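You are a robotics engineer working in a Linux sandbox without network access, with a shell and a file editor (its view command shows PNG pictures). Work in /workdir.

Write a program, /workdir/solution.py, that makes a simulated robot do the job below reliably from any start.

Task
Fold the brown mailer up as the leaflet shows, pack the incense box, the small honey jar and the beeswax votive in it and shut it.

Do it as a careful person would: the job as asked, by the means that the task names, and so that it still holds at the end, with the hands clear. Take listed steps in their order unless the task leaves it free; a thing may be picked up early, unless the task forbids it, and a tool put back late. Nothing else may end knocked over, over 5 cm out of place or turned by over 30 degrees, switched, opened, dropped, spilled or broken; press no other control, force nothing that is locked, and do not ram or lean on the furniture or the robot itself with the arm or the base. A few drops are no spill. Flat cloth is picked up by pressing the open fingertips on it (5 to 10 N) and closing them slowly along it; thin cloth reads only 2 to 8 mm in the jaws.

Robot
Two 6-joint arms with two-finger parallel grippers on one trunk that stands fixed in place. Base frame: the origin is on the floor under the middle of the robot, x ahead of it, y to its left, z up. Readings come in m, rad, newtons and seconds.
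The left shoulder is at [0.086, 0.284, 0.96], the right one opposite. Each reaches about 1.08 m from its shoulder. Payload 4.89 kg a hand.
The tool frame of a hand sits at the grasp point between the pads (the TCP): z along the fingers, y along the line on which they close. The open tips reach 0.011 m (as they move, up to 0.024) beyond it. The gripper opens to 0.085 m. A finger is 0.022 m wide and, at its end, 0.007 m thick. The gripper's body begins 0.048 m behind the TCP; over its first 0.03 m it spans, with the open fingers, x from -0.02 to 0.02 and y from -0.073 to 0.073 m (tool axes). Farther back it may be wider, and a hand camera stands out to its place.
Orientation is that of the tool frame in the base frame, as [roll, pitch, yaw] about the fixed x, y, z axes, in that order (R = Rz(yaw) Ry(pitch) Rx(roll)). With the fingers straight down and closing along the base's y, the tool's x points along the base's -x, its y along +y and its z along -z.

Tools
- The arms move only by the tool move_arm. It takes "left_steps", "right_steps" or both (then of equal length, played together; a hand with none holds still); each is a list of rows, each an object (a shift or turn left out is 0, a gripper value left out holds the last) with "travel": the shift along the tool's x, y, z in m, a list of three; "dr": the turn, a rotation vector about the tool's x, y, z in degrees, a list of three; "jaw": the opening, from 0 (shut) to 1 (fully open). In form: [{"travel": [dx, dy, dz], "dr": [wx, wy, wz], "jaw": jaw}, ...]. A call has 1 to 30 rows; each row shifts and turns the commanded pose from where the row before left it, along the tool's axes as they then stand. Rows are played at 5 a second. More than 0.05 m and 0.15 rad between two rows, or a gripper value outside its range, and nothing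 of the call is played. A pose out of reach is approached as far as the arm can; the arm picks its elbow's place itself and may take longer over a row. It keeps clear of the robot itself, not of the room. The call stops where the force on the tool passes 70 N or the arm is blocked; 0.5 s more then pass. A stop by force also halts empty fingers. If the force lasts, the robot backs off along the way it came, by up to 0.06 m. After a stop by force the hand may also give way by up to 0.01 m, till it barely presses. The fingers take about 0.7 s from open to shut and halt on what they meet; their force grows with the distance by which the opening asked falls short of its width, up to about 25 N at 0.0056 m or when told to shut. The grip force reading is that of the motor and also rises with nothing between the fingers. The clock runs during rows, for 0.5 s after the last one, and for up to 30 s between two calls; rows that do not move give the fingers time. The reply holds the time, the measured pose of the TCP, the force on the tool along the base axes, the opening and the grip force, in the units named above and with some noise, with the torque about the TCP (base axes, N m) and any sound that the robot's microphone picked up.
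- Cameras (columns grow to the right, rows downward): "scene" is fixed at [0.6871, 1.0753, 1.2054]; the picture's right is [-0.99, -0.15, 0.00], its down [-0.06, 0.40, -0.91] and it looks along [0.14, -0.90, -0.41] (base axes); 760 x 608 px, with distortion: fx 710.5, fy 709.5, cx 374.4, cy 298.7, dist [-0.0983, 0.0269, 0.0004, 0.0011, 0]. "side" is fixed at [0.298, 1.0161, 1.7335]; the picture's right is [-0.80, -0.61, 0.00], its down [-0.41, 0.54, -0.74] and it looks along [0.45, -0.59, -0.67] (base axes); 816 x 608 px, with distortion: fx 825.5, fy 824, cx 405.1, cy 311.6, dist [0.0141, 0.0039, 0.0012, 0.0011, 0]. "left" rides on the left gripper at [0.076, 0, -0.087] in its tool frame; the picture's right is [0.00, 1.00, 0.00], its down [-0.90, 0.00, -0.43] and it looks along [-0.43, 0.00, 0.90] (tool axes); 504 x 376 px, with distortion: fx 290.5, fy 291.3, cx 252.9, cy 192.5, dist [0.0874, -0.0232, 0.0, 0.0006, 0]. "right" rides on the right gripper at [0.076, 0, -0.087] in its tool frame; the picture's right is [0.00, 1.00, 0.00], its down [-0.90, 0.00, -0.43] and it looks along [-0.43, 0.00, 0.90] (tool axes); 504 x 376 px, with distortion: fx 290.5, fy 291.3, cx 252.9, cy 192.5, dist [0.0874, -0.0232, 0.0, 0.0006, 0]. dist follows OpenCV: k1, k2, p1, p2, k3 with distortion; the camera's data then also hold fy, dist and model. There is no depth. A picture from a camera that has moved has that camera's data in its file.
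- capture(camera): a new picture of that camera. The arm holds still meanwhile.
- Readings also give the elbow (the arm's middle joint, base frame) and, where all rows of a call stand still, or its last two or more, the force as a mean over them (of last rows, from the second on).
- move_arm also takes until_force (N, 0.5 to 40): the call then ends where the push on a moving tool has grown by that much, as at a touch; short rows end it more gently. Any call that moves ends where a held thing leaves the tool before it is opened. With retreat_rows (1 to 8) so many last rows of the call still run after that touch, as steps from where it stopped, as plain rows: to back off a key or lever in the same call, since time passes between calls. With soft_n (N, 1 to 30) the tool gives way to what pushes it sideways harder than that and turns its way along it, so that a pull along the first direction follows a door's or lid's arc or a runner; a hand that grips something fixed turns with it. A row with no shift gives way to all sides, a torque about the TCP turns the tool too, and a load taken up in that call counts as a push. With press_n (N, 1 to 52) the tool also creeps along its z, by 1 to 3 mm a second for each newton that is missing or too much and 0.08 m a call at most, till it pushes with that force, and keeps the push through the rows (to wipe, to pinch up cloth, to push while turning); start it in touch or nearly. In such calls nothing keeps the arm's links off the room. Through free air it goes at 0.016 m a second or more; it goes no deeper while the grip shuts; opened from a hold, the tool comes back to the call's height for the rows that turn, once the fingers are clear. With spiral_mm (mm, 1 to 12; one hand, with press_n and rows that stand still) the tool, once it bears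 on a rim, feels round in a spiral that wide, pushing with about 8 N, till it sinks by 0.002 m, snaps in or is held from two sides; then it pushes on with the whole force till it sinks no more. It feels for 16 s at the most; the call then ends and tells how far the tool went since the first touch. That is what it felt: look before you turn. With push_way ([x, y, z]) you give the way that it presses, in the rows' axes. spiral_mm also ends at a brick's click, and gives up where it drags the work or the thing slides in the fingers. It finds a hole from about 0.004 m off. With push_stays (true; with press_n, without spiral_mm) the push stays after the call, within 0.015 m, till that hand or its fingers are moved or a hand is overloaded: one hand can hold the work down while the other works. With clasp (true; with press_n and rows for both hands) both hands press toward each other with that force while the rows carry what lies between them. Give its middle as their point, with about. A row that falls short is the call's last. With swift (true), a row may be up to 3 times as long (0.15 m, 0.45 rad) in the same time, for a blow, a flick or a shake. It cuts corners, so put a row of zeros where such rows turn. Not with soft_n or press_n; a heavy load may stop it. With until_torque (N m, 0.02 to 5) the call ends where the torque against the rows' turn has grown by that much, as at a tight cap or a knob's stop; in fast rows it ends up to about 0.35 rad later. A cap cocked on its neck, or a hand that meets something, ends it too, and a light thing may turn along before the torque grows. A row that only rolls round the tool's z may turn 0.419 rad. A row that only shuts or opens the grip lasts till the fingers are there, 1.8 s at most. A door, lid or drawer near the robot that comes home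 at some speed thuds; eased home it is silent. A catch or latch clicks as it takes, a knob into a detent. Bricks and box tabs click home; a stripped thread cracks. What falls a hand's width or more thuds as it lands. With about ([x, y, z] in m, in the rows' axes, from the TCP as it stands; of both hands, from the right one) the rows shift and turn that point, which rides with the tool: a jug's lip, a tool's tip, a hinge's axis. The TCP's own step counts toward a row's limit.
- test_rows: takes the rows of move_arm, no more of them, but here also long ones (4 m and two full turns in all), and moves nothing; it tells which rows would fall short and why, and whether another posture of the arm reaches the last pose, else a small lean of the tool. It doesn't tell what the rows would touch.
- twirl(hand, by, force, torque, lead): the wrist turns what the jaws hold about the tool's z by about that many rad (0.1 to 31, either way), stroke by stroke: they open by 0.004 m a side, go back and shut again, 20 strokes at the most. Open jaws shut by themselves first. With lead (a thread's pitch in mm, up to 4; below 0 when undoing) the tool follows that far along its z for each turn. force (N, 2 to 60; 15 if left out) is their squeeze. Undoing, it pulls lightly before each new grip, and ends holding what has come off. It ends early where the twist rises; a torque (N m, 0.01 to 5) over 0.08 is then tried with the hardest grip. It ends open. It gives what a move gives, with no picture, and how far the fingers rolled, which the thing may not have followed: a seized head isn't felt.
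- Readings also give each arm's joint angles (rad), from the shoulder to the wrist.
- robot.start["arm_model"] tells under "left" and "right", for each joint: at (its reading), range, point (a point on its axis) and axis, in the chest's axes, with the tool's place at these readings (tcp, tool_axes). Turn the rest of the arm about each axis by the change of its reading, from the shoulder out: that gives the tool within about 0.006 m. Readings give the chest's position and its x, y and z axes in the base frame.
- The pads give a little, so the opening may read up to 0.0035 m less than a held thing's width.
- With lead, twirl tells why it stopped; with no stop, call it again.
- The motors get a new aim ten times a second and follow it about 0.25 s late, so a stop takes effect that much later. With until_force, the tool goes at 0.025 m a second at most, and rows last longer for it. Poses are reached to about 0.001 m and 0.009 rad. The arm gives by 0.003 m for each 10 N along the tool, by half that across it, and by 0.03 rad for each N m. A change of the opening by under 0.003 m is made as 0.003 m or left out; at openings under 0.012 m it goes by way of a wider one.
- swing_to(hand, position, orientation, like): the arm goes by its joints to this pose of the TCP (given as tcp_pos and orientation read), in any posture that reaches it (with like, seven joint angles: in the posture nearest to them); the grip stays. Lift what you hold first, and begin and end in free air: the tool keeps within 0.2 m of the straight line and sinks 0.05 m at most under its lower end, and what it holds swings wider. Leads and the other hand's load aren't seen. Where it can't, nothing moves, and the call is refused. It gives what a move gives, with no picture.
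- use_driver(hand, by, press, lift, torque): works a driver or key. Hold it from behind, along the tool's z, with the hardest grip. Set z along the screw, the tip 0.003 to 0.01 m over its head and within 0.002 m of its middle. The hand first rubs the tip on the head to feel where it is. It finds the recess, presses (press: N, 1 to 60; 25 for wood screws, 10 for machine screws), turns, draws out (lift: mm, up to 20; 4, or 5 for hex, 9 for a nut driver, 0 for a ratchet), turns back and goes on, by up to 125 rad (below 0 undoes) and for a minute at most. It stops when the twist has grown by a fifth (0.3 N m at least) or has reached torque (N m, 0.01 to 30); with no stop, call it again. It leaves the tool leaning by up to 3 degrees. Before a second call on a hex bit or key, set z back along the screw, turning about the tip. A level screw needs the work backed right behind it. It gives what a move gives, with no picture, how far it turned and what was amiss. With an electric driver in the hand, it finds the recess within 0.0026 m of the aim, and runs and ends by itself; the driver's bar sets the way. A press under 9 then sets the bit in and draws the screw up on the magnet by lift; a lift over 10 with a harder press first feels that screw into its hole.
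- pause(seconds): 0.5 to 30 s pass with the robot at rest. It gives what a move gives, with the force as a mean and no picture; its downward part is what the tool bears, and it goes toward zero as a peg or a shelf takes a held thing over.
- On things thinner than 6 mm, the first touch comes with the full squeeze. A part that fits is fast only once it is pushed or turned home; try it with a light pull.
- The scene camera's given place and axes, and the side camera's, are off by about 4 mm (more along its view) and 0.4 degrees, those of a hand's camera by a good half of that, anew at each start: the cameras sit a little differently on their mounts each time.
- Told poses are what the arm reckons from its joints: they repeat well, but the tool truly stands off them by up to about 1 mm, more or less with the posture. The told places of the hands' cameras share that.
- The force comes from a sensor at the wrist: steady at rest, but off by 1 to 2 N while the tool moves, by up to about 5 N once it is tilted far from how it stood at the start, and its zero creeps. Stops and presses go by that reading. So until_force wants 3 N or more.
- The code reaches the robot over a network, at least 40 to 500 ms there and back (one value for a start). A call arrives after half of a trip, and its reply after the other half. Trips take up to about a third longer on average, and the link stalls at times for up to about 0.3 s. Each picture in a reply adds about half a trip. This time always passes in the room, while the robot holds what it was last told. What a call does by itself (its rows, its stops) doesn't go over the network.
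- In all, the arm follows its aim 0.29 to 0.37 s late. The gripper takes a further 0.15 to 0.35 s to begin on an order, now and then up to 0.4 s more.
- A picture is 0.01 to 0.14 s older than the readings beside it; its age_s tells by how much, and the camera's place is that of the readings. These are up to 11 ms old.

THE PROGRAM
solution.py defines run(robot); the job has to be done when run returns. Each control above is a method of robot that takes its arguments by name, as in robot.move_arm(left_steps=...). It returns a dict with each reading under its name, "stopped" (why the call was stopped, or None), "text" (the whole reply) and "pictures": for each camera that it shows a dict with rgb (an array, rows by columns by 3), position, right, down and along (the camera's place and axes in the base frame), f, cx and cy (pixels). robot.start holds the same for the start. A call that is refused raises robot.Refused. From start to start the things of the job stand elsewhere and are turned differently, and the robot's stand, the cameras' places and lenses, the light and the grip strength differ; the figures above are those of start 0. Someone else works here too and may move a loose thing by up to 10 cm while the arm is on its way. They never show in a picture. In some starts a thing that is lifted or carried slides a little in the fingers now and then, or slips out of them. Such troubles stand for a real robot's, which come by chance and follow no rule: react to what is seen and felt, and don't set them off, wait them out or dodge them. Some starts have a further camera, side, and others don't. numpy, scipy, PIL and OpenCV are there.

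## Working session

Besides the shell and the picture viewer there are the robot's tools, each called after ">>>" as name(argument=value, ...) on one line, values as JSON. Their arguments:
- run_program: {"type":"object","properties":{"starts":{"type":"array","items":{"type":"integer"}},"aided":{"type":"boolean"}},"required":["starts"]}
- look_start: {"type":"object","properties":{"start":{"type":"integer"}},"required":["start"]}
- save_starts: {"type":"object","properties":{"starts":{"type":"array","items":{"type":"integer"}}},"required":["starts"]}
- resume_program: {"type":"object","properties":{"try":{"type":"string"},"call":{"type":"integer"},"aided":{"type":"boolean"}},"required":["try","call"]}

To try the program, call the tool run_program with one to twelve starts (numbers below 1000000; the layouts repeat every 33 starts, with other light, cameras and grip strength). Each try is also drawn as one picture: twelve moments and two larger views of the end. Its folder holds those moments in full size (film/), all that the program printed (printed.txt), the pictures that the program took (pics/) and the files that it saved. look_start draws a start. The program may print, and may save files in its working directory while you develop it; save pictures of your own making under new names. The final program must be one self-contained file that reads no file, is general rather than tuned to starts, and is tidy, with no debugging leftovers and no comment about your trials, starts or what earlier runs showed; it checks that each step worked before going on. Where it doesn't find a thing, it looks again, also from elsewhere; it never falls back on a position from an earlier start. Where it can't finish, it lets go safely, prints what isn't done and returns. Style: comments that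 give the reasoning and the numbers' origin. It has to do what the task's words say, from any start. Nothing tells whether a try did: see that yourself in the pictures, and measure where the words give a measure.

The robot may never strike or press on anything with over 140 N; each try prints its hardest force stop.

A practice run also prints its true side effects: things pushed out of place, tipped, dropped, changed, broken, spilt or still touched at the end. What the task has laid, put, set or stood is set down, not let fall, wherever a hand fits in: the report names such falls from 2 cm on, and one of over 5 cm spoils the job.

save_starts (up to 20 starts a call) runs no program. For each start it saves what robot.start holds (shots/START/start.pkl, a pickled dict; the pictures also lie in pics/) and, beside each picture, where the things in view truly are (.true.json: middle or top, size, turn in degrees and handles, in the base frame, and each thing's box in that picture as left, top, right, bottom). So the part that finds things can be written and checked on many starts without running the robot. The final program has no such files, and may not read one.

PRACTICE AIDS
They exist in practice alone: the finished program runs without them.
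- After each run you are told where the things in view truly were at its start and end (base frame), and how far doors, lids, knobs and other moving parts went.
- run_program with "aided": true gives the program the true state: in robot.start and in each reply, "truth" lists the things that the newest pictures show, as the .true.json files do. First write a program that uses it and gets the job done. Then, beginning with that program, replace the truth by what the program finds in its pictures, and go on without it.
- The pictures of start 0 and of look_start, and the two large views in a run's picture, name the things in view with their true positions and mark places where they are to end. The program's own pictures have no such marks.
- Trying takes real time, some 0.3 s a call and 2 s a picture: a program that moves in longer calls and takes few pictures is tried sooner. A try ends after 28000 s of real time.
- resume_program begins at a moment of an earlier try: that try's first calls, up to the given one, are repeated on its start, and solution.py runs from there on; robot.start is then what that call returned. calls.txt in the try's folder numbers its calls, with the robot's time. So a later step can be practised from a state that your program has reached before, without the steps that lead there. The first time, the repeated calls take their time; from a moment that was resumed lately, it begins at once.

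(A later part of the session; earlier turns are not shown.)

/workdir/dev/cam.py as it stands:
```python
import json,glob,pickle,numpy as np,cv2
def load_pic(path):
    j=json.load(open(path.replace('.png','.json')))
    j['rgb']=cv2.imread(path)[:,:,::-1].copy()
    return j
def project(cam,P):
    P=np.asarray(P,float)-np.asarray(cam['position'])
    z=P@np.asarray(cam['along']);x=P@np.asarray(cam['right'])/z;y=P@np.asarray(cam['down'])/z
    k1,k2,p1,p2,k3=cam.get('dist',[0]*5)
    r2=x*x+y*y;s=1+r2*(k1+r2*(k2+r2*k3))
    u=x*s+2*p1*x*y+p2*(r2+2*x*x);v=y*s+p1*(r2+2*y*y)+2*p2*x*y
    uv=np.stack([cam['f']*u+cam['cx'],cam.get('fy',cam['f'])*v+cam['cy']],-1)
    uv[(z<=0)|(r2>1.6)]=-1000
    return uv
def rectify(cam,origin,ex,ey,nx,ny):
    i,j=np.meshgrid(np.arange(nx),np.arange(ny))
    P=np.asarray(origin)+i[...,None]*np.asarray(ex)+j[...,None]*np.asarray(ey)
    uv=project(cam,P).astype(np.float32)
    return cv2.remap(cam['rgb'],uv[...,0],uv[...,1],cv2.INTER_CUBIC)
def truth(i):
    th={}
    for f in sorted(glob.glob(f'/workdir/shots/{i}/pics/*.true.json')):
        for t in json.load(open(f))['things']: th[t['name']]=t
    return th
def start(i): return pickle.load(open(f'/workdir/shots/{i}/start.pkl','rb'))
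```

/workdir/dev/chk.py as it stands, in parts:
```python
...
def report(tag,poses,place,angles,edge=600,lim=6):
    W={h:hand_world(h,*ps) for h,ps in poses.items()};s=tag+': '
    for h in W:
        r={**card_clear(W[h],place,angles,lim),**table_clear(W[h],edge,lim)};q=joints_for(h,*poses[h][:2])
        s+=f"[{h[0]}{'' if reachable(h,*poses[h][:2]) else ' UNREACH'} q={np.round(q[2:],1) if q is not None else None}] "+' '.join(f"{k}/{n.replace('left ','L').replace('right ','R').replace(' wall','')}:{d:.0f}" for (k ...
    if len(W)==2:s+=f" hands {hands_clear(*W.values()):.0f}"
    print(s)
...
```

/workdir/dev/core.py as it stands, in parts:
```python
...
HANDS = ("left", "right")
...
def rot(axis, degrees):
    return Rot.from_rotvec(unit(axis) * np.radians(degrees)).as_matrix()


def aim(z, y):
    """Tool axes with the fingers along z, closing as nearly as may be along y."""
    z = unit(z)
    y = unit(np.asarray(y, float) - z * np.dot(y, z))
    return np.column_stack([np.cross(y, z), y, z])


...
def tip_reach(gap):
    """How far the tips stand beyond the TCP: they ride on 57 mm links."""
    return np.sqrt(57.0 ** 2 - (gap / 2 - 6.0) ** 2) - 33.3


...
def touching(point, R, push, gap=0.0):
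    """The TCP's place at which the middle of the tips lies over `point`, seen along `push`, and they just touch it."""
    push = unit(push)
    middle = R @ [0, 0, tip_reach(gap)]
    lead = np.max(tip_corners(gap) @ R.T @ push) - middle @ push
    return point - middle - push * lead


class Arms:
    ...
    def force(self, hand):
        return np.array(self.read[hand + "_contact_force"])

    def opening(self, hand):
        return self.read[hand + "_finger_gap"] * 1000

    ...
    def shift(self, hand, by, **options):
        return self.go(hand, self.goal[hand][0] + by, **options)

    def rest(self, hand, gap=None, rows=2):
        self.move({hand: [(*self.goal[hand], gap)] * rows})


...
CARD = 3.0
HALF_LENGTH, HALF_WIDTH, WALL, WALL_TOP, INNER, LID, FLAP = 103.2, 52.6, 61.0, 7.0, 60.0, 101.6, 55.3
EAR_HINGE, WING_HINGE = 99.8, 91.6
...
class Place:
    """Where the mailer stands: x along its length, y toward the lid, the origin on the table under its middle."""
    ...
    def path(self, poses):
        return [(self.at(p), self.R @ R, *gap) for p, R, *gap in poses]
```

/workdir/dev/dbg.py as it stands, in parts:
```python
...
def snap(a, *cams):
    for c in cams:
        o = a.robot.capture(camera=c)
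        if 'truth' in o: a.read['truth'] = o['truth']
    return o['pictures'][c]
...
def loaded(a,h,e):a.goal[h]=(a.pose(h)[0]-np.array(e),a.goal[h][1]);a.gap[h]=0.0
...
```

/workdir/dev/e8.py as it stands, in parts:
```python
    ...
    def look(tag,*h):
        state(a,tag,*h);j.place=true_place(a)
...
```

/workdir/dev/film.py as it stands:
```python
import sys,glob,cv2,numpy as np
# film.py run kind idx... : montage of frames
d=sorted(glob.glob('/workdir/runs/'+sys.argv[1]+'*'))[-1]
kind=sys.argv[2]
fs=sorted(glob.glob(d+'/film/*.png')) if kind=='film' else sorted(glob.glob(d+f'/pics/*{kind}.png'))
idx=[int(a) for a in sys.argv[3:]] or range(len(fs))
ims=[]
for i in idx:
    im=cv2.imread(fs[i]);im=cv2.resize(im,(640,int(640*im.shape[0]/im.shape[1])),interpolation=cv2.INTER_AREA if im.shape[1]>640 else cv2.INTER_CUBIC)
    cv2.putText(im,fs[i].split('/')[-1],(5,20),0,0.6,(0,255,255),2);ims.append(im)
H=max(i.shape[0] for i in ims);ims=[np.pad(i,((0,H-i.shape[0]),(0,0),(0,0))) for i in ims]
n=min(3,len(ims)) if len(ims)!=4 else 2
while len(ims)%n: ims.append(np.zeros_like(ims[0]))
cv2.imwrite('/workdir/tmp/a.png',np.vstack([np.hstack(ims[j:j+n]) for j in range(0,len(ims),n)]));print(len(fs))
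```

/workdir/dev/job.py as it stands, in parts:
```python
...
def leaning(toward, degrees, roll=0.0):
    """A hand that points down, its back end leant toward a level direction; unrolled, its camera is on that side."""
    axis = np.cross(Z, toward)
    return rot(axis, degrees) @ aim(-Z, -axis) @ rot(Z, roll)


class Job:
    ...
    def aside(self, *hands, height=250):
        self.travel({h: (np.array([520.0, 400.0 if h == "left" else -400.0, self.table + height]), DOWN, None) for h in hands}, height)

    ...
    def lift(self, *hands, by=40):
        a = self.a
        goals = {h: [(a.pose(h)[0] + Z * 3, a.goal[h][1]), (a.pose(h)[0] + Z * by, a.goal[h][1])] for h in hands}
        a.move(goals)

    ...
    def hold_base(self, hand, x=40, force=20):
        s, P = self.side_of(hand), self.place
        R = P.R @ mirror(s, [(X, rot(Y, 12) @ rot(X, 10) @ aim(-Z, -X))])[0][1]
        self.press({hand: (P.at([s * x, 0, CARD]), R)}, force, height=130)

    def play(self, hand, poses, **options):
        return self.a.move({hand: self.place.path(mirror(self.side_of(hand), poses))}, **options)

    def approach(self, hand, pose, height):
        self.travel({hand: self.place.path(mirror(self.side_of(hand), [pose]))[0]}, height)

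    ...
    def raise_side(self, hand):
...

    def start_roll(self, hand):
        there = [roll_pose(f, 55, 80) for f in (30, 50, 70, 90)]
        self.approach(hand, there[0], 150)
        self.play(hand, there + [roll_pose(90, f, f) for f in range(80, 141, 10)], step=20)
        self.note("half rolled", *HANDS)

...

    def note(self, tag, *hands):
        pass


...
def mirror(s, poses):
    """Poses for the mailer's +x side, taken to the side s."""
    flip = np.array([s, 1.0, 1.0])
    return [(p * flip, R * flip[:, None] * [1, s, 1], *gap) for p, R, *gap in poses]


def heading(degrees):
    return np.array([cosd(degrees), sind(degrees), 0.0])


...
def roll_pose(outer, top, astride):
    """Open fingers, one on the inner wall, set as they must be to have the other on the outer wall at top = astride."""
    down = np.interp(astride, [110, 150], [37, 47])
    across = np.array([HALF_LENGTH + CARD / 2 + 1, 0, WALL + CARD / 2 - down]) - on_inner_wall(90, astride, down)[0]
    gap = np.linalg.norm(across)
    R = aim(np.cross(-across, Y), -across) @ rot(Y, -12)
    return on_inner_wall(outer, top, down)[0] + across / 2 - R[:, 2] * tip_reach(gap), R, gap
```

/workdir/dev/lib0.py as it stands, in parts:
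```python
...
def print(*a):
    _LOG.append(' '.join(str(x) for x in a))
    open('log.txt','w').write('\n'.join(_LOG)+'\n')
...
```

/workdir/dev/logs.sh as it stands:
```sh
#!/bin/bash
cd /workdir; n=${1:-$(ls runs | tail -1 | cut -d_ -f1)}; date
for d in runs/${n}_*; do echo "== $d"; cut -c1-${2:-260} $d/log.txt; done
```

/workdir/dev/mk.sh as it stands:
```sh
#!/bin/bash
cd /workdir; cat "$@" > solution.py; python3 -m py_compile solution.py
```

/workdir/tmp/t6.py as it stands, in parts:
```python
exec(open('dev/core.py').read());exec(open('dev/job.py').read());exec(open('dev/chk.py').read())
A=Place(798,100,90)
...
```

View /workdir/start0/pics/000_scene.png

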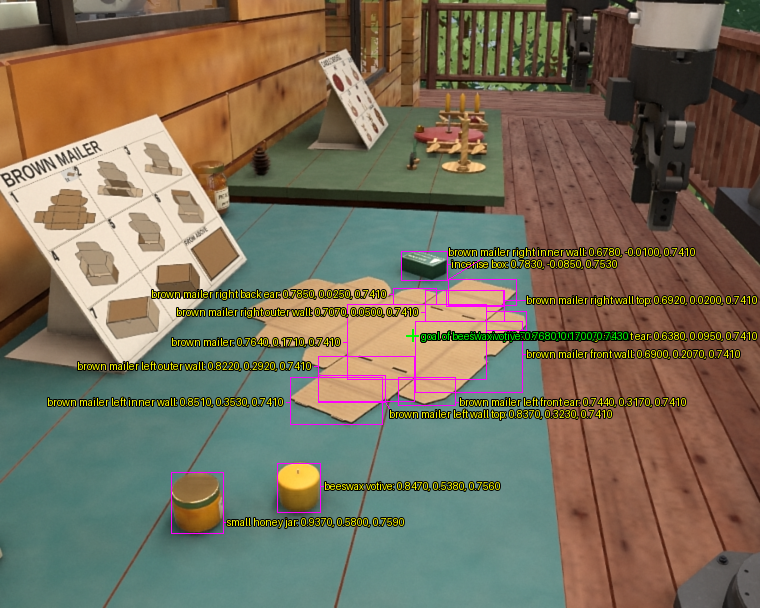

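View /workdir/runs/033_start16/film.png

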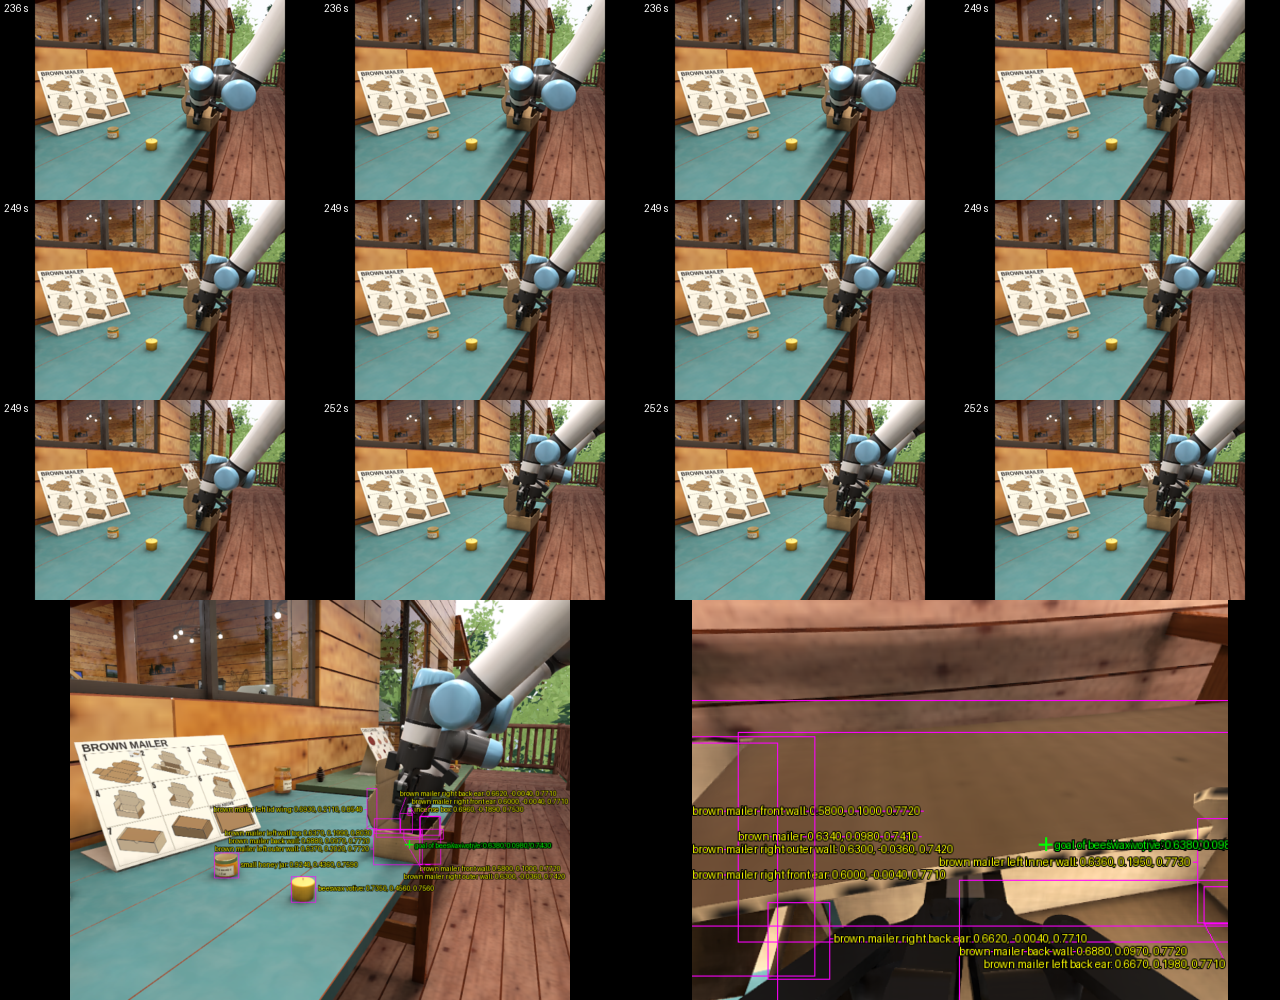

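```bash
cd /workdir && python3 -c "
import sys;sys.path.insert(0,'dev')
from cam import *
t=truth(16)
for k,v in t.items(): print(k,{a:b for a,b in v.items() if a not in('name','box')})
" | cut -c1-420; cat tmp/t8.py; cat dev/e9.py
```

```text
brown mailer {'centre': [0.842, 0.251, 0.741], 'size': [0.206, 0.105, 0.003], 'yaw': 88.0, 'tilt': 0, 'foot_top_z': [0.74, 0.743]}
incense box {'centre': [0.714, -0.174, 0.753], 'size': [0.07, 0.042, 0.026], 'yaw': -66.0, 'tilt': 0, 'foot_top_z': [0.74, 0.766]}
brown mailer inside {'top': [0.838, 0.251, 0.743], 'size': [0.162, 0.078], 'yaw': 88.0}
small honey jar {'centre': [0.924, 0.436, 0.759], 'size': [0.046, 0.046, 0.038], 'yaw': -161.0, 'tilt': 0, 'foot_top_z': [0.74, 0.778]}
beeswax votive {'centre': [0.735, 0.456, 0.756], 'size': [0.042, 0.042, 0.033], 'yaw': -122.0, 'tilt': 0, 'foot_top_z': [0.74, 0.773]}
brown mailer right lid wing {'centre': [0.682, 0.371, 0.741], 'handles': [[0.673, 0.393, 0.741]], 'moves': 'turns', 'axis': [1.0, -0.04, 0.0], 'pivot': [0.683, 0.349, 0.741], 'now': 0.0, 'shut_open': [90.0, 0.0]}
brown mailer left lid wing {'centre': [0.674, 0.143, 0.741], 'handles': [[0.662, 0.122, 0.741]], 'moves': 'turns', 'axis': [-1.0, 0.04, 0.0], 'pivot': [0.676, 0.165, 0.741], 'now': 0.0, 'shut_open': [90.0, 0.0]}
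brown mailer right back ear {'centre': [0.766, 0.377, 0.741], 'handles': [[0.77, 0.394, 0.741]], 'moves': 'turns', 'axis': [1.0, -0.04, 0.0], 'pivot': [0.763, 0.354, 0.741], 'now': 0.0, 'shut_open': [90.0, 0.0]}
brown mailer left back ear {'centre': [0.756, 0.131, 0.741], 'handles': [[0.759, 0.114, 0.741]], 'moves': 'turns', 'axis': [-1.0, 0.04, 0.0], 'pivot': [0.755, 0.154, 0.741], 'now': 0.0, 'shut_open': [90.0, 0.0]}
brown mailer tuck flap {'centre': [0.6, 0.26, 0.741], 'handles': [[0.581, 0.261, 0.741]], 'moves': 'turns', 'axis': [0.04, 1.0, 0.0], 'pivot': [0.627, 0.259, 0.741], 'now': -0.0, 'shut_open': [90.0, 0.0]}
brown mailer right inner wall {'centre': [0.85, 0.452, 0.741], 'handles': [[0.851, 0.474, 0.741]], 'moves': 'turns', 'axis': [1.0, -0.04, 0.0], 'pivot': [0.849, 0.422, 0.741], 'now': 0.0, 'shut_open': [90.0, 0.0]}
brown mailer right wall top {'centre': [0.849, 0.419, 0.741], 'moves': 'turns', 'axis': [1.0, -0.04, 0.0], 'pivot': [0.849, 0.415, 0.741], 'now': 0.0, 'shut_open': [90.0, 0.0]}
brown mailer lid {'centre': [0.678, 0.257, 0.741], 'moves': 'turns', 'axis': [0.04, 1.0, 0.0], 'pivot': [0.729, 0.255, 0.741], 'now': -0.0, 'shut_open': [90.0, 0.0]}
brown mailer left inner wall {'centre': [0.835, 0.05, 0.741], 'handles': [[0.834, 0.028, 0.741]], 'moves': 'turns', 'axis': [-1.0, 0.04, 0.0], 'pivot': [0.836, 0.08, 0.741], 'now': 0.0, 'shut_open': [90.0, 0.0]}
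brown mailer right outer wall {'centre': [0.848, 0.385, 0.741], 'moves': 'turns', 'axis': [1.0, -0.04, 0.0], 'pivot': [0.846, 0.354, 0.741], 'now': -0.0, 'shut_open': [90.0, 0.0]}
brown mailer left wall top {'centre': [0.836, 0.083, 0.741], 'moves': 'turns', 'axis': [-1.0, 0.04, 0.0], 'pivot': [0.836, 0.087, 0.741], 'now': 0.0, 'shut_open': [90.0, 0.0]}
exec(open('/workdir/solution.py').read())
P=Place(634,98,-92)
for f in (80,100,110,130,140,150,160,180):
    p,R,g=roll_pose(90,f,f)
    Rh=P.R@mirror(1,[(X,rot(Y,12)@rot(X,10)@aim(-Z,-X))])[0][1]
    report(f'{f} {g:.0f} {p}',{'left':P.path(mirror(-1,[(p,R,g)]))[0],'right':(touching(P.at([40,0,3]),Rh,-Z),Rh,0)},P,{'back wall':90,'front wall':90,'left outer wall':90,'left wall top':min(90,f-10),'left inner wall':f-min(90,f-10),**{f'{s} {b} ear':88 for s in('left','right') for b in('front','back')}},lim=8)
def main(robot):
    j=Job(robot);a=j.a;h='left'
    j.look('start');loaded(a,'right',(2.1,0.5,9.2))
    for fs in ((120,130,140),(150,160),(170,180)):
        j.play(h,[roll_pose(90,f,f) for f in fs],step=20);j.note(f"rolled {fs[-1]}",h)
    a.rest(h,0.0,rows=4);j.note('pinched',h);snap(a,'scene')
    a.rest(h,40.0,rows=3);j.note('open',h)
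    a.shift(h,Z*80);j.note('up',h)
    P=j.place
    a.go(h,P.at([-30,-60,150]),rot(Y,-15)@DOWN,85);snap(a,'left')
```

```bash
cd /workdir && python3 - <<'E'
s=open('dev/job.py').read()
i=s.index('    def start_roll');j=s.index('    def note(self, tag')
s=s[:i]+'''    def roll_side(self, hand):
        a = self.a
        there = [roll_pose(f, 55, 80) for f in (30, 50, 70, 90)]
        self.approach(hand, there[0], 150)
        self.play(hand, there + [roll_pose(90, f, f) for f in range(80, 161, 10)], step=20)
        self.note("rolled", *HANDS)
        p, R, _ = roll_pose(90, 180, 180)
        for _ in range(4):
            self.play(hand, [(p + Z * 3, R, 14.0)] + [(p + Z * 4, R, 0.0)] * 3)
            self.note("pinched", hand)
            if a.opening(hand) < 10.5:
                break
            self.play(hand, [(p, R, 24.0)] * 2)
        for depth in (8, 14, 18, 21):
            self.play(hand, [(p - Z * depth, R, 0.0)] * 2, step=4)
            self.note(f"down {depth}", hand)
            if a.force(hand)[2] > 50:
                break
        self.play(hand, [(p - Z * 3, R, 0.0)])
        a.rest(hand, 25.0, rows=3)
        a.shift(hand, Z * 80)

'''+s[j:]
open('dev/job.py','w').write(s)
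E
cat > dev/e11.py <<'E'
def main(robot):
    j=Job(robot);a=j.a
    j.look('start');loaded(a,'right',(2.4,0.1,8.5));a.gap['left']=25
    j.lift('right',by=100)
    j.aside('right',height=200)
    j.look('aside')
    j.hold_base('left');j.look('held',*HANDS)
    j.raise_side('right');j.look('raised',*HANDS)
    j.roll_side('right');j.look('rolled',*HANDS)
    j.lift('left',by=100)
    j.aside(*HANDS)
    snap(a,'scene');j.look('end')
E
dev/mk.sh dev/core.py dev/job.py dev/chk.py dev/dbg.py dev/e11.py
```

```text
(no output)
```

>>> resume_program(try="033_start16", call=109, aided=true)

```text
start 16: the program ran to its end; ended at 299 s after 23 calls; force stops 0; side effects: none; picture: runs/034_start16/film.png
truly, at the start (base frame, m): brown mailer middle [0.842, 0.251, 0.741], turned 88.0 degrees; incense box middle [0.714, -0.174, 0.753], turned -66.0 degrees; brown mailer inside top [0.838, 0.251, 0.743], turned 88.0 degrees; small honey jar middle [0.924, 0.436, 0.759], turned -161.0 degrees; beeswax votive middle [0.735, 0.456, 0.756], turned -122.0 degrees; brown mailer right lid wing middle [0.682, 0.371, 0.741], turned to 0.0 degrees (shut 90.0, open 0.0); brown mailer left lid wing middle [0.674, 0.143, 0.741], turned to 0.0 degrees (shut 90.0, open 0.0); brown mailer right back ear middle [0.766, 0.377, 0.741], turned to 0.0 degrees (shut 90.0, open 0.0); brown mailer left back ear middle [0.756, 0.131, 0.741], turned to 0.0 degrees (shut 90.0, open 0.0); brown mailer tuck flap middle [0.6, 0.26, 0.741], turned to -0.0 degrees (shut 90.0, open 0.0); brown mailer right inner wall middle [0.85, 0.452, 0.741], turned to 0.0 degrees (shut 90.0, open 0.0); brown mailer right wall top middle [0.849, 0.419, 0.741], turned to 0.0 degrees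 (shut 90.0, open 0.0); brown mailer lid middle [0.678, 0.257, 0.741], turned to -0.0 degrees (shut 90.0, open 0.0); brown mailer left inner wall middle [0.835, 0.05, 0.741], turned to 0.0 degrees (shut 90.0, open 0.0); brown mailer right outer wall middle [0.848, 0.385, 0.741], turned to -0.0 degrees (shut 90.0, open 0.0); brown mailer left wall top middle [0.836, 0.083, 0.741], turned to 0.0 degrees (shut 90.0, open 0.0)
truly, at the end (base frame, m): brown mailer middle [0.635, 0.101, 0.742], turned -91.0 degrees; incense box middle [0.696, -0.189, 0.753], turned -34.0 degrees; brown mailer inside top [0.639, 0.101, 0.743], turned -91.0 degrees; small honey jar middle [0.924, 0.436, 0.759], turned -161.0 degrees; beeswax votive middle [0.735, 0.456, 0.756], turned -122.0 degrees; brown mailer left lid wing middle [0.691, 0.214, 0.854], turned to 0.0 degrees (shut 90.0, open 0.0); brown mailer left wall top middle [0.637, 0.201, 0.802], turned to 94.9 degrees (shut 90.0, open 0.0); brown mailer left front ear middle [0.607, 0.202, 0.771], turned to 89.4 degrees (shut 90.0, open 0.0); brown mailer left outer wall middle [0.637, 0.205, 0.772], turned to 89.6 degrees (shut 90.0, open 0.0); brown mailer left inner wall middle [0.637, 0.198, 0.772], turned to 85.2 degrees (shut 90.0, open 0.0); brown mailer left back ear middle [0.667, 0.201, 0.771], turned to 89.5 degrees (shut 90.0, open 0.0); brown mailer tuck flap middle [0.691, 0.1, 0.931], turned to -1.3 degrees (shut 90.0, open 0.0); brown mailer lid middle [0.689, 0.1, 0.853], turned to 0.5 degrees (shut 90.0, open 0.0); brown mailer front wall middle [0.582, 0.102, 0.772], turned to 88.9 degrees (shut 90.0, open 0.0); brown mailer back wall middle [0.688, 0.1, 0.772], turned to 88.8 degrees (shut 90.0, open 0.0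); brown mailer right lid wing middle [0.687, -0.014, 0.854], turned to 0.0 degrees (shut 90.0, open 0.0)
truly, parts that move: brown mailer right lid wing turns from 90 (shut) to 0 (open) degrees: 0 at the start, 0 to 0 on the way, 0 at the end; brown mailer left lid wing turns from 90 (shut) to 0 (open) degrees: 0 at the start, 0 to 0 on the way, 0 at the end; brown mailer right back ear turns from 90 (shut) to 0 (open) degrees: 0 at the start, 0 to 90 on the way, 89.4 at the end; brown mailer left back ear turns from 90 (shut) to 0 (open) degrees: 0 at the start, 0 to 90 on the way, 89.5 at the end; brown mailer tuck flap turns from 90 (shut) to 0 (open) degrees: -0 at the start, -1.3 to -0 on the way, -1.3 at the end; brown mailer right inner wall turns from 90 (shut) to 0 (open) degrees: 0 at the start, 0 to 107.5 on the way, 96.5 at the end; brown mailer right wall top turns from 90 (shut) to 0 (open) degrees: 0 at the start, 0 to 0 on the way, 0 at the end; brown mailer lid turns from 90 (shut) to 0 (open) degrees: -0 at the start, -0 to 0.5 on the way, 0.5 at the end
```

```bash
cd /workdir && dev/logs.sh; python3 dev/film.py 034 scene
```

```text
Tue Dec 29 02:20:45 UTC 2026
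== runs/034_start16
start #0 t=252.0 box [634, 98, 741] -92 back=88 front=88 Lbe=89 Lfe=89 Linner=94 Louter=90 Ltop=85 Rbe=84 Rfe=82
aside #2 t=257.7 box [634, 98, 741] -92 back=88 front=88 Lbe=89 Lfe=89 Linner=94 Louter=90 Ltop=85 Rbe=84
held #6 t=263.1 box [634, 98, 744] -92 tilt 1 back=88 front=88 Lbe=89 Lfe=89 Linner=90 Louter=90 Ltop=89 Rbe=84 Rfe=82 | l F[-1.6 -1.7 19.7] e[ 1.4 -0.6  8.9] g0.0 | r F[0.8 0.2 1.2] e[-0.3  0.1  1.4] g0.0
side up #8 t=269.4 box [635, 99, 744] -91 tilt 1 back=88 front=88 Lbe=89 Lfe=89 Linner=87 Louter=90 Ltop=93 Rfe=89 Rinner=5 Router=83 | l F[-0.4 -1.2 18.5] e[ 1.8 -0.6  8.6] g0.0 | r F[-2.   0.1  4.8] e[ 0.6 -0.2 -0.4] g0.0
side over #10 t=272.9 box [634, 100, 742] -91 back=88 front=88 Lbe=89 Lfe=89 Linner=86 Louter=90 Ltop=95 Rbe=90 Rfe=90 Rinner=10 Router=90 | l F[ 0.3 -3.9 17.4] e[ 1.6 -1.6  7.6] g0.0 | r F[-1.   1.   4.5] e[ 0.7 -0.4 -0.2] g0.0
raised #11 t=275.1 box [634, 100, 742] -91 tilt 1 back=88 front=88 Lbe=89 Lfe=89 Linner=86 Louter=90 Ltop=95 Rfe=84 Rinner=2 | l F[-0.3 -1.7 17.6] e[ 1.7 -1.1  7.9] g0.0 | r F[-1.2  1.2  4.6] e[ 0.4 -0.4  0.6] g0.0
rolled #13 t=282.6 box [635, 101, 741] -91 back=88 front=88 Lbe=89 Lfe=89 Linner=85 Louter=90 Ltop=95 Rbe=90 Rfe=90 Rinner=60 Router=90 | l F[ 0.3 -2.9 16.4] e[ 1.4 -0.6  7.6] g0.0 | r F[-0.7  3.9  4.7] e[ 0.6 -0.  -0. ] g27.6
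pinched #14 t=284.4 box [635, 100, 741] -91 back=87 front=87 Lbe=89 Lfe=89 Linner=85 Louter=90 Ltop=95 Rbe=90 Rfe=90 Rinner=108 Router=90 | r F[-0.6  3.5  8.4] e[ 0.4 -0.1  2. ] g9.2
down 8 #15 t=285.9 box [635, 100, 741] -91 back=87 front=87 Lbe=89 Lfe=89 Linner=85 Louter=90 Ltop=95 Rbe=90 Rfe=90 Rinner=107 Router=90 | r F[-6.6 -0.7 33.3] e[ 0.4 -0.  13.9] g9.2
down 14 #16 t=287.3 box [635, 100, 741] -91 back=88 front=88 Lbe=89 Lfe=89 Linner=85 Louter=90 Ltop=95 Rbe=90 Rfe=90 Rinner=105 Router=90 | r F[-8.8 -1.4 43.1] e[ 0.3  0.1 19.5] g9.2
   text: 288.4 ['heard: click, click']
down 18 #17 t=288.4 box [635, 100, 741] -91 back=88 front=88 Lbe=89 Lfe=89 Linner=85 Louter=90 Ltop=95 Rbe=90 Rfe=90 Rinner=99 Router=90 | r F[-10.7  -3.3  50.3] e[ 0.2  0.3 22.2] g9.2
rolled #20 t=292.7 box [635, 100, 742] -91 back=89 front=89 Lbe=89 Lfe=89 Linner=85 Louter=90 Ltop=95 Rfe=89 Rinner=96 Router=90 | l F[ 1.4 -2.5 16.4] e[ 1.4 -1.   7.7] g0.0 | r F[1.  1.  2.4] e[ 0.7 -0.8 -0.1] g25.2
end #23 t=298.6 box [635, 101, 742] -91 back=89 front=89 Lbe=90 Lfe=89 Linner=85 Louter=90 Ltop=95
1
```

View /workdir/tmp/a.png

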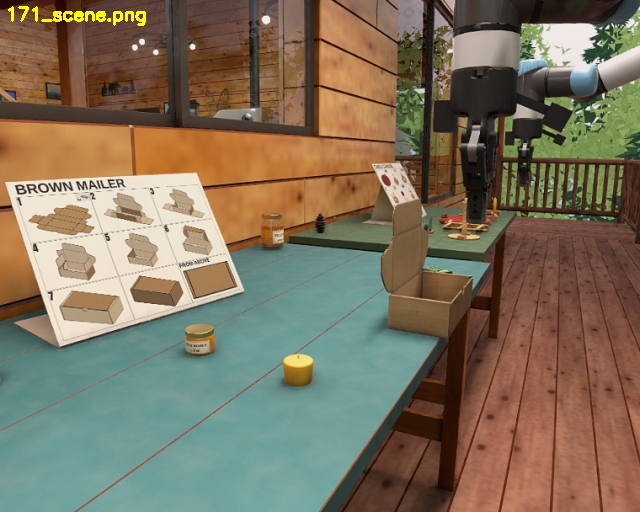

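```bash
cd /workdir
cat >> dev/job.py <<'E'


ACROSS = aim(-Z, -Y)
LID_CREASE = np.array([0, HALF_WIDTH, WALL + CARD / 2])


def flap_crease(lid):
    return LID_CREASE + rot(X, lid) @ Z * LID


def flap_pose(lid, flap, tips, x, gap=0.0):
    """Fingers on both faces of the tuck flap, their tips that far short of its crease."""
    turn = rot(X, lid + flap)
    return flap_crease(lid) + X * x + turn @ Z * (tips + tip_reach(CARD)), turn @ ACROSS, gap


def wing_pose(fold):
    """Shut fingers on the outside of the upright lid's wing."""
    R = leaning(heading(25 - 75 * fold / 165), 50, 90)
    along, out = heading(-fold), heading(90 - fold)
    return touching(LID_CREASE + X * WING_HINGE + Z * 58 + along * 40 + out * CARD / 2, R, -out), R, 0.0


def astride_pose(lid, flap, on_lid, on_flap, x):
    """Open fingers over the flap's crease, one tip on the lid and one on the flap, each that far from the crease."""
    rear = flap_crease(lid) + rot(X, lid) @ [0, CARD / 2, -on_lid]
    front = flap_crease(lid) + rot(X, lid + flap) @ [0, CARD / 2, on_flap]
    gap = np.linalg.norm(front - rear)
    R = aim(np.cross(X, front - rear), front - rear)
    return (rear + front) / 2 + X * x - R[:, 2] * tip_reach(gap), R, gap


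def wall_top_pose():
    R = leaning(X, 20)
    return np.array([HALF_LENGTH + 4.5, 0, WALL + CARD - 1]) - R[:, 2] * tip_reach(70), R, 70.0
E
echo 'def main(r):pass' > dev/e0.py
dev/mk.sh dev/core.py dev/job.py dev/chk.py dev/dbg.py dev/e0.py
cat > tmp/t9.py <<'E'
exec(open('/workdir/solution.py').read())
P=Place(700,100,-90)
TRAY={'back wall':90,'front wall':90,**{f'{s} {b}':90 for s in('left','right') for b in('front ear','back ear','outer wall','wall top','inner wall')}}
w=lambda s,ps:P.path(mirror(s,[ps]))[0]
for s,h,o in((1,'right','left'),(-1,'left','right')):
  for f in (-8,0,30,60,90,120,150,165):
    report(f'wing {f}',{h:w(s,wing_pose(f)),o:w(-s,flap_pose(0,0,-11,25,3))},P,{**TRAY,h+' lid wing':f},lim=9)
W={'left lid wing':92,'right lid wing':92}
for s,h,o in((-1,'left','right'),):
  for l,f in((0,0),(-5,30),(-12,60),(-18,90),(-22,112),(-5,62)):
    report(f'flap {l} {f}',{h:w(s,flap_pose(l,f,22,10,3)),o:w(-s,wall_top_pose())},P,{**TRAY,**W,'lid':l,'tuck flap':f},lim=9)
  for l,f,a,b in((-8,60,10,35),(20,60,15,35),(40,62,25,35),(46,85,28,32),(50,112,30,30),(66,112,30,30)):
    ps=astride_pose(l,f,a,b,10)
    report(f'V {l} {f} {ps[0]} {ps[1][:,2]*10} {ps[2]:.0f}',{h:w(s,ps),o:w(-s,wall_top_pose())},P,{**TRAY,**W,'lid':l,'tuck flap':f},lim=9)
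E
python3 tmp/t9.py | cut -c1-330
```

```text
wing -8: [r q=[ 0.9  1.4  0.8 -0.6]] f+/Rlid wing:-0 f-/Rlid wing:2 [l q=[ 1.2  1.9  1.6 -1.3]] f+/lid:-0 f+/tuck flap:-0 f-/lid:0 f-/tuck flap:0 knuckle/tuck flap:-20  hands 124
wing 0: [r q=[ 1.   1.5  0.8 -0.5]] f+/Rlid wing:-0 f-/Rlid wing:2 [l q=[ 1.2  1.9  1.6 -1.3]] f+/lid:-0 f+/tuck flap:-0 f-/lid:0 f-/tuck flap:0 knuckle/tuck flap:-20  hands 127
wing 30: [r q=[ 1.3  2.   0.7 -0.2]] f+/Rlid wing:-0 f-/Rlid wing:3 [l q=[ 1.2  1.9  1.6 -1.3]] f+/lid:-0 f+/tuck flap:-0 f-/lid:0 f-/tuck flap:0 knuckle/tuck flap:-20  hands 130
wing 60: [r q=[1.6 2.5 0.7 0.2]] f+/Rlid wing:-0 f-/Rlid wing:4 [l q=[ 1.2  1.9  1.6 -1.3]] f+/lid:-0 f+/tuck flap:-0 f-/lid:0 f-/tuck flap:0 knuckle/tuck flap:-20  hands 122
wing 90: [r q=[1.7 2.9 0.8 0.6]] f+/Rlid wing:-0 f-/Rlid wing:4 [l q=[ 1.2  1.9  1.6 -1.3]] f+/lid:-0 f+/tuck flap:-0 f-/lid:0 f-/tuck flap:0 knuckle/tuck flap:-20  hands 105
wing 120: [r q=[1.8 3.2 1.  1. ]] f+/Rlid wing:-0 f-/Rlid wing:4 [l q=[ 1.2  1.9  1.6 -1.3]] f+/lid:-0 f+/tuck flap:-0 f-/lid:0 f-/tuck flap:0 knuckle/tuck flap:-20  hands 83
wing 150: [r q=[1.7 3.3 1.2 1.2]] f+/Rlid wing:-0 f-/Rlid wing:4 [l q=[ 1.2  1.9  1.6 -1.3]] f+/lid:-0 f+/tuck flap:-0 f-/lid:0 f-/tuck flap:0 knuckle/tuck flap:-20  hands 64
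wing 165: [r q=[1.7 3.3 1.3 1.3]] f+/lid:8 f+/Rlid wing:-0 f-/Rlid wing:4 [l q=[ 1.2  1.9  1.6 -1.3]] f+/lid:-0 f+/tuck flap:-0 f-/lid:0 f-/tuck flap:0 knuckle/tuck flap:-20  hands 55
wing -8: [l q=[ 0.9  1.3  0.9 -0.9]] f+/Llid wing:2 f-/Llid wing:-0 [r q=[ 0.7  1.7  1.6 -1.1]] f+/lid:0 f+/tuck flap:0 f-/lid:-0 f-/tuck flap:-0 knuckle/tuck flap:-20  hands 124
wing 0: [l q=[ 1.   1.3  0.9 -0.8]] f+/Llid wing:2 f-/Llid wing:-0 [r q=[ 0.7  1.7  1.6 -1.1]] f+/lid:0 f+/tuck flap:0 f-/lid:-0 f-/tuck flap:-0 knuckle/tuck flap:-20  hands 127
wing 30: [l q=[ 1.4  1.7  0.8 -0.6]] f+/Llid wing:3 f-/Llid wing:-0 [r q=[ 0.7  1.7  1.6 -1.1]] f+/lid:0 f+/tuck flap:0 f-/lid:-0 f-/tuck flap:-0 knuckle/tuck flap:-20  hands 130
wing 60: [l q=[ 1.7  2.1  0.7 -0.3]] f+/Llid wing:4 f-/Llid wing:-0 [r q=[ 0.7  1.7  1.6 -1.1]] f+/lid:0 f+/tuck flap:0 f-/lid:-0 f-/tuck flap:-0 knuckle/tuck flap:-20  hands 122
wing 90: [l q=[1.9 2.5 0.7 0.1]] f+/Llid wing:4 f-/Llid wing:-0 [r q=[ 0.7  1.7  1.6 -1.1]] f+/lid:0 f+/tuck flap:0 f-/lid:-0 f-/tuck flap:-0 knuckle/tuck flap:-20  hands 105
wing 120: [l q=[2.  3.  0.8 0.6]] f+/Llid wing:4 f-/Llid wing:-0 [r q=[ 0.7  1.7  1.6 -1.1]] f+/lid:0 f+/tuck flap:0 f-/lid:-0 f-/tuck flap:-0 knuckle/tuck flap:-20  hands 83
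wing 150: [l q=[2.  3.3 1.  0.9]] f+/Llid wing:4 f-/Llid wing:-0 [r q=[ 0.7  1.7  1.6 -1.1]] f+/lid:0 f+/tuck flap:0 f-/lid:-0 f-/tuck flap:-0 knuckle/tuck flap:-20  hands 64
wing 165: [l q=[2.  3.4 1.1 1.1]] f+/Llid wing:4 f-/lid:8 f-/Llid wing:-0 [r q=[ 0.7  1.7  1.6 -1.1]] f+/lid:0 f+/tuck flap:0 f-/lid:-0 f-/tuck flap:-0 knuckle/tuck flap:-20  hands 55
flap 0 0: [l q=[ 1.1  1.8  1.6 -1.3]] f+/tuck flap:-0 f-/tuck flap:0 knuckle/tuck flap:6 [r q=[ 1.5  2.3  1.2 -1.3]] f+/Rfront ear:5 f+/Router:1 f+/Rwall top:1 f+/Rinner:4 f-/Rback ear:5 f-/Rlid wing:5 f-/Router:1 f-/Rwall top:1 f-/Rinner:4  hands 93
flap -5 30: [l q=[ 1.6  2.5  1.7 -1.3]] f+/tuck flap:-0 f-/tuck flap:0 knuckle/tuck flap:6 [r q=[ 1.5  2.3  1.2 -1.3]] f+/Rfront ear:5 f+/Router:1 f+/Rwall top:1 f+/Rinner:4 f-/Rback ear:5 f-/Rlid wing:5 f-/Router:1 f-/Rwall top:1 f-/Rinner:4  hands 85
flap -12 60: [l q=[ 1.8  3.2  1.8 -1.3]] f+/tuck flap:-0 f-/tuck flap:0 knuckle/tuck flap:6 [r q=[ 1.5  2.3  1.2 -1.3]] f+/Rfront ear:5 f+/Router:1 f+/Rwall top:1 f+/Rinner:4 f-/Rback ear:5 f-/Rlid wing:5 f-/Router:1 f-/Rwall top:1 f-/Rinner:4  hands 65
flap -18 90: [l q=[ 1.8  3.9  1.9 -1.5]] f+/tuck flap:-0 f-/tuck flap:-0 knuckle/tuck flap:6 [r q=[ 1.5  2.3  1.2 -1.3]] f+/Rfront ear:5 f+/Router:1 f+/Rwall top:1 f+/Rinner:4 f-/Rback ear:5 f-/Rlid wing:6 f-/Router:1 f-/Rwall top:1 f-/Rinner:4  hands 53
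flap -22 112: [l q=[ 1.7  4.3  1.9 -1.6]] f+/tuck flap:0 f-/tuck flap:-0 knuckle/tuck flap:6 [r q=[ 1.5  2.3  1.2 -1.3]] f+/Rfront ear:5 f+/Router:1 f+/Rwall top:1 f+/Rinner:4 f-/Rback ear:5 f-/Rlid wing:6 f-/Router:1 f-/Rwall top:1 f-/Rinner:4  hands 50
flap -5 62: [l q=[ 1.9  3.5  1.9 -1.4]] f+/tuck flap:-0 f-/tuck flap:-0 knuckle/tuck flap:6 [r q=[ 1.5  2.3  1.2 -1.3]] f+/Rfront ear:5 f+/Router:1 f+/Rwall top:1 f+/Rinner:4 f-/Rback ear:5 f-/Rlid wing:5 f-/Router:1 f-/Rwall top:1 f-/Rinner:4  hands 69
V -8 60 [ 10.   70.2 183.1] [ 0.  -7.8 -6.3] 42: [l UNREACH q=None] f+/lid:-0 f+/tuck flap:7 f-/tuck flap:-0 [r q=[ 1.5  2.3  1.2 -1.3]] f+/Rfront ear:5 f+/Router:1 f+/Rwall top:1 f+/Rinner:4 f-/Rback ear:5 f-/Rlid wing:5 f-/Router:1 f-/Rwall top:1 f-/Rinner:4  hands 92
V 20 60 [ 10.   13.7 173.7] [ 0.  -4.6 -8.9] 46: [l q=[ 0.8  1.2  1.5 -1.4]] f+/lid:0 f-/tuck flap:0 [r q=[ 1.5  2.3  1.2 -1.3]] f+/Rfront ear:5 f+/Router:1 f+/Rwall top:1 f+/Rinner:4 f-/lid:8 f-/Rback ear:5 f-/Rlid wing:5 f-/Router:1 f-/Rwall top:1 f-/Rinner:4  hands 76
V 40 62 [ 10.  -16.8 147.6] [ 0.  -2.3 -9.7] 53: [l q=[ 1.2  1.7  1.5 -1.3]] f+/lid:-0 f-/tuck flap:-0 [r q=[ 1.5  2.3  1.2 -1.3]] f+/Rfront ear:5 f+/Router:1 f+/Rwall top:1 f+/Rinner:4 f-/lid:6 f-/Rback ear:5 f-/Rlid wing:5 f-/Router:1 f-/Rwall top:1 f-/Rinner:4  hands 60
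V 46 85 [ 10.  -23.1 135. ] [  0.    0.3 -10. ] 46: [l q=[ 1.5  2.1  1.6 -1.3]] f+/lid:-0 f-/tuck flap:-0 [r q=[ 1.5  2.3  1.2 -1.3]] f+/Rfront ear:5 f+/Rlid wing:7 f+/Router:1 f+/Rwall top:1 f+/Rinner:4 f-/lid:6 f-/Rback ear:5 f-/Rlid wing:5 f-/Router:1 f-/Rwall top:1 f-/Rinner:4  hands 58
V 50 112 [ 10.  -24.8 126.3] [ 0.   2.8 -9.6] 36: [l q=[ 1.7  2.5  1.7 -1.3]] f+/lid:-0 f-/tuck flap:-0 [r q=[ 1.5  2.3  1.2 -1.3]] f+/Rfront ear:5 f+/Rlid wing:7 f+/Router:1 f+/Rwall top:1 f+/Rinner:4 f-/lid:6 f-/Rback ear:5 f-/Rlid wing:5 f-/Router:1 f-/Rwall top:1 f-/Rinner:4  hands 56
V 66 112 [ 10.  -39.4 102.5] [ 0.   5.3 -8.5] 36: [l q=[ 1.9  3.   1.7 -1.3]] f+/lid:-0 f-/front:8 f-/tuck flap:-0 [r q=[ 1.5  2.3  1.2 -1.3]] f+/Rfront ear:5 f+/Rlid wing:6 f+/Router:1 f+/Rwall top:1 f+/Rinner:4 f-/lid:6 f-/Rback ear:5 f-/Rlid wing:5 f-/Router:1 f-/Rwall top:1 f-/Rinner:4  hands 66
```

```bash
cd /workdir && cat > dev/e12.py <<'E'
def main(robot):
    j=Job(robot);a=j.a
    j.look('start')
    for hold,push in (('left','right'),('right','left')):
        p,R,_=flap_pose(0,0,-11,25)
        j.approach(hold,(p+Z*30,R,60.0),270)
        j.play(hold,[(p,R,60.0)],until_force=5)
        j.play(hold,[(p,R,g) for g in (30,10,0,0)]);j.note('pinched',hold)
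        if hold=='left':
            j.place=Place(700,100,-90)
            j.play(hold,[(p,R,0.0)],step=20);j.note('moved',hold)
        there=[wing_pose(f) for f in np.linspace(-10,165,15)]
        j.approach(push,(there[0][0]+[20,15,15],there[0][1],0.0),170)
        j.play(push,there[:8],step=25);j.note('half',*HANDS)
        j.play(push,there[8:],step=25);a.rest(push,rows=3);j.note('over',*HANDS)
        snap(a,'scene')
        back=[wing_pose(f) for f in (140,120,100,80,72)]
        j.play(push,back+[(back[-1][0]+[40,0,20],back[-1][1],0.0)]);j.note('let go',*HANDS)
        j.play(hold,[(p,R,30.0),(p,R,40.0),(p+Z*90,R,40.0)]);j.look('free')
        j.aside(hold,height=290)
    j.aside(push)
    snap(a,'scene');j.look('end')
E
dev/mk.sh dev/core.py dev/job.py dev/chk.py dev/dbg.py dev/e12.py
```

```text
(no output)
```

>>> resume_program(try="034_start16", call=132, aided=true)

```text
start 16: the program ran to its end; ended at 360 s after 25 calls; force stops 0; side effects: none; picture: runs/035_start16/film.png
truly, at the start (base frame, m): brown mailer middle [0.842, 0.251, 0.741], turned 88.0 degrees; incense box middle [0.714, -0.174, 0.753], turned -66.0 degrees; brown mailer inside top [0.838, 0.251, 0.743], turned 88.0 degrees; small honey jar middle [0.924, 0.436, 0.759], turned -161.0 degrees; beeswax votive middle [0.735, 0.456, 0.756], turned -122.0 degrees; brown mailer right lid wing middle [0.682, 0.371, 0.741], turned to 0.0 degrees (shut 90.0, open 0.0); brown mailer left lid wing middle [0.674, 0.143, 0.741], turned to 0.0 degrees (shut 90.0, open 0.0); brown mailer right back ear middle [0.766, 0.377, 0.741], turned to 0.0 degrees (shut 90.0, open 0.0); brown mailer left back ear middle [0.756, 0.131, 0.741], turned to 0.0 degrees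 (shut 90.0, open 0.0); brown mailer tuck flap middle [0.6, 0.26, 0.741], turned to -0.0 degrees (shut 90.0, open 0.0); brown mailer right inner wall middle [0.85, 0.452, 0.741], turned to 0.0 degrees (shut 90.0, open 0.0); brown mailer right wall top middle [0.849, 0.419, 0.741], turned to 0.0 degrees (shut 90.0, open 0.0); brown mailer lid middle [0.678, 0.257, 0.741], turned to -0.0 degrees (shut 90.0, open 0.0); brown mailer left inner wall middle [0.835, 0.05, 0.741], turned to 0.0 degrees (shut 90.0, open 0.0); brown mailer right outer wall middle [0.848, 0.385, 0.741], turned to -0.0 degrees (shut 90.0, open 0.0); brown mailer left wall top middle [0.836, 0.083, 0.741], turned to 0.0 degrees (shut 90.0, open 0.0)
truly, at the end (base frame, m): brown mailer middle [0.698, 0.1, 0.741], turned -90.0 degrees; incense box middle [0.696, -0.189, 0.753], turned -34.0 degrees; brown mailer inside top [0.702, 0.1, 0.743], turned -90.0 degrees; small honey jar middle [0.924, 0.436, 0.759], turned -161.0 degrees; beeswax votive middle [0.735, 0.456, 0.756], turned -122.0 degrees; brown mailer left lid wing middle [0.729, 0.192, 0.854], turned to 88.9 degrees (shut 90.0, open 0.0); brown mailer left wall top middle [0.698, 0.2, 0.802], turned to 93.9 degrees (shut 90.0, open 0.0); brown mailer left front ear middle [0.668, 0.2, 0.771], turned to 89.5 degrees (shut 90.0, open 0.0); brown mailer left outer wall middle [0.698, 0.203, 0.772], turned to 89.6 degrees (shut 90.0, open 0.0); brown mailer left inner wall middle [0.698, 0.196, 0.772], turned to 85.4 degrees (shut 90.0, open 0.0); brown mailer tuck flap middle [0.751, 0.1, 0.931], turned to 0.0 degrees (shut 90.0, open 0.0); brown mailer front wall middle [0.646, 0.099, 0.772], turned to 89.4 degrees (shut 90.0, open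 0.0); brown mailer lid middle [0.751, 0.1, 0.853], turned to 0.2 degrees (shut 90.0, open 0.0); brown mailer back wall middle [0.751, 0.1, 0.772], turned to 89.7 degrees (shut 90.0, open 0.0)
truly, parts that move: brown mailer right lid wing turns from 90 (shut) to 0 (open) degrees: 0 at the start, 0 to 162.9 on the way, 88.9 at the end; brown mailer left lid wing turns from 90 (shut) to 0 (open) degrees: 0 at the start, 0 to 162.4 on the way, 88.9 at the end; brown mailer right back ear turns from 90 (shut) to 0 (open) degrees: 0 at the start, 0 to 90 on the way, 89.5 at the end; brown mailer left back ear turns from 90 (shut) to 0 (open) degrees: 0 at the start, 0 to 89.5 on the way, 89.5 at the end; brown mailer tuck flap turns from 90 (shut) to 0 (open) degrees: -0 at the start, -1.3 to 0.3 on the way, 0 at the end; brown mailer right inner wall turns from 90 (shut) to 0 (open) degrees: 0 at the start, 0 to 107.5 on the way, 96.5 at the end; brown mailer right wall top turns from 90 (shut) to 0 (open) degrees: 0 at the start, 0 to 82.7 on the way, 82.7 at the end; brown mailer lid turns from 90 (shut) to 0 (open) degrees: -0 at the start, -0 to 0.7 on the way, 0.2 at the end
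```

```bash
cd /workdir && sed -i 's/^    s += .. .. .join(f"{short(n)}/XX&/' dev/dbg.py && dev/logs.sh | sed -E 's/ (Lbe|Lfe|Rbe|Rfe|Louter|Router)=[0-9]+//g'; python3 dev/film.py 035 scene
```

```text
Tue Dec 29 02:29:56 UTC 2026
== runs/035_start16
start #0 t=298.7 box [635, 101, 742] -91 back=89 front=89 Linner=85 Ltop=95
pinched #3 t=307.8 box [635, 101, 742] -91 back=89 front=89 Linner=85 Ltop=95 Rtop=83 | l F[-0.5  0.9  0.7] e[-0.5  0.4 -0.1] g2.7
moved #4 t=309.4 box [699, 99, 742] -90 back=89 front=89 Linner=85 Ltop=95 Rtop=83 | l F[-1.1  1.1  1.4] e[-0.7 -0.5 -0.1] g2.7
half #6 t=315.7 box [698, 100, 742] -91 back=90 front=89 Ltop=94 Rinner=96 Rwing=77 Rtop=83 | l F[-1.1  1.4 -0.2] e[-0.7  0.2 -0.4] g3.2 | r F[-1.4 -1.3  3.4] e[ 0.1 -0.1 -1. ] g0.0
over #8 t=319.2 box [700, 99, 742] -90 back=90 front=89 Rinner=96 Rwing=163 Rtop=83 | l F[1.7 0.3 0.2] e[-0.4 -0.4 -0.1] g3.2 | r F[-3.6  0.8  3.8] e[-0.5  0.1 -1.2] g0.0
let go #10 t=322.3 box [699, 100, 742] -90 back=90 front=89 Ltop=94 Rinner=96 Rwing=89 Rtop=83 | l F[-0.6  0.4  0.4] e[-0.7 -0.3 -0.2] g2.7 | r F[-2.5 -1.3  2.6] e[ 0.7  0.1 -0.7] g0.0
free #11 t=324.7 box [699, 100, 741] -90 back=90 front=89 Rinner=96 Rwing=89 Rtop=83
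pinched #15 t=337.5 box [699, 99, 742] -90 back=90 front=89 Ltop=94 Rinner=96 Rwing=89 Rtop=83 | r F[0.4 0.5 0.9] e[-0.1  0.4 -1.7] g2.7
half #17 t=343.2 box [697, 98, 742] -89 back=90 front=89 Linner=85 Lwing=74 Ltop=94 Rwing=89 Rtop=83 | l F[0.8 3.2 1.3] e[-0.2  0.5  0.1] g0.0 | r F[-0.2  0.   0.7] e[-0.4  0.2 -1.6] g3.2
over #19 t=346.7 box [699, 100, 742] -90 back=90 front=89 Linner=85 Lwing=162 Ltop=94 Rwing=89 | l F[-2.1  3.1  1.5] e[-1.2  0.6  0.2] g0.0 | r F[2.5 0.3 1.4] e[ 0.1  0.3 -1.7] g3.2
let go #21 t=349.8 box [698, 99, 742] -90 back=90 front=89 Linner=85 Lwing=89 Ltop=94 Rwing=89 Rtop=83 | l F[0.2 1.  1.3] e[ 0.2 -0.   0.1] g0.0 | r F[1.2 0.8 0.5] e[-0.2  0.5 -1.7] g2.7
free #22 t=352.1 box [698, 100, 741] -90 back=90 front=89 Linner=85 Lwing=89 Ltop=94 Rwing=89
end #25 t=359.6 box [698, 100, 741] -90 back=90 front=89 Linner=85 Lwing=89 Ltop=94
4
```

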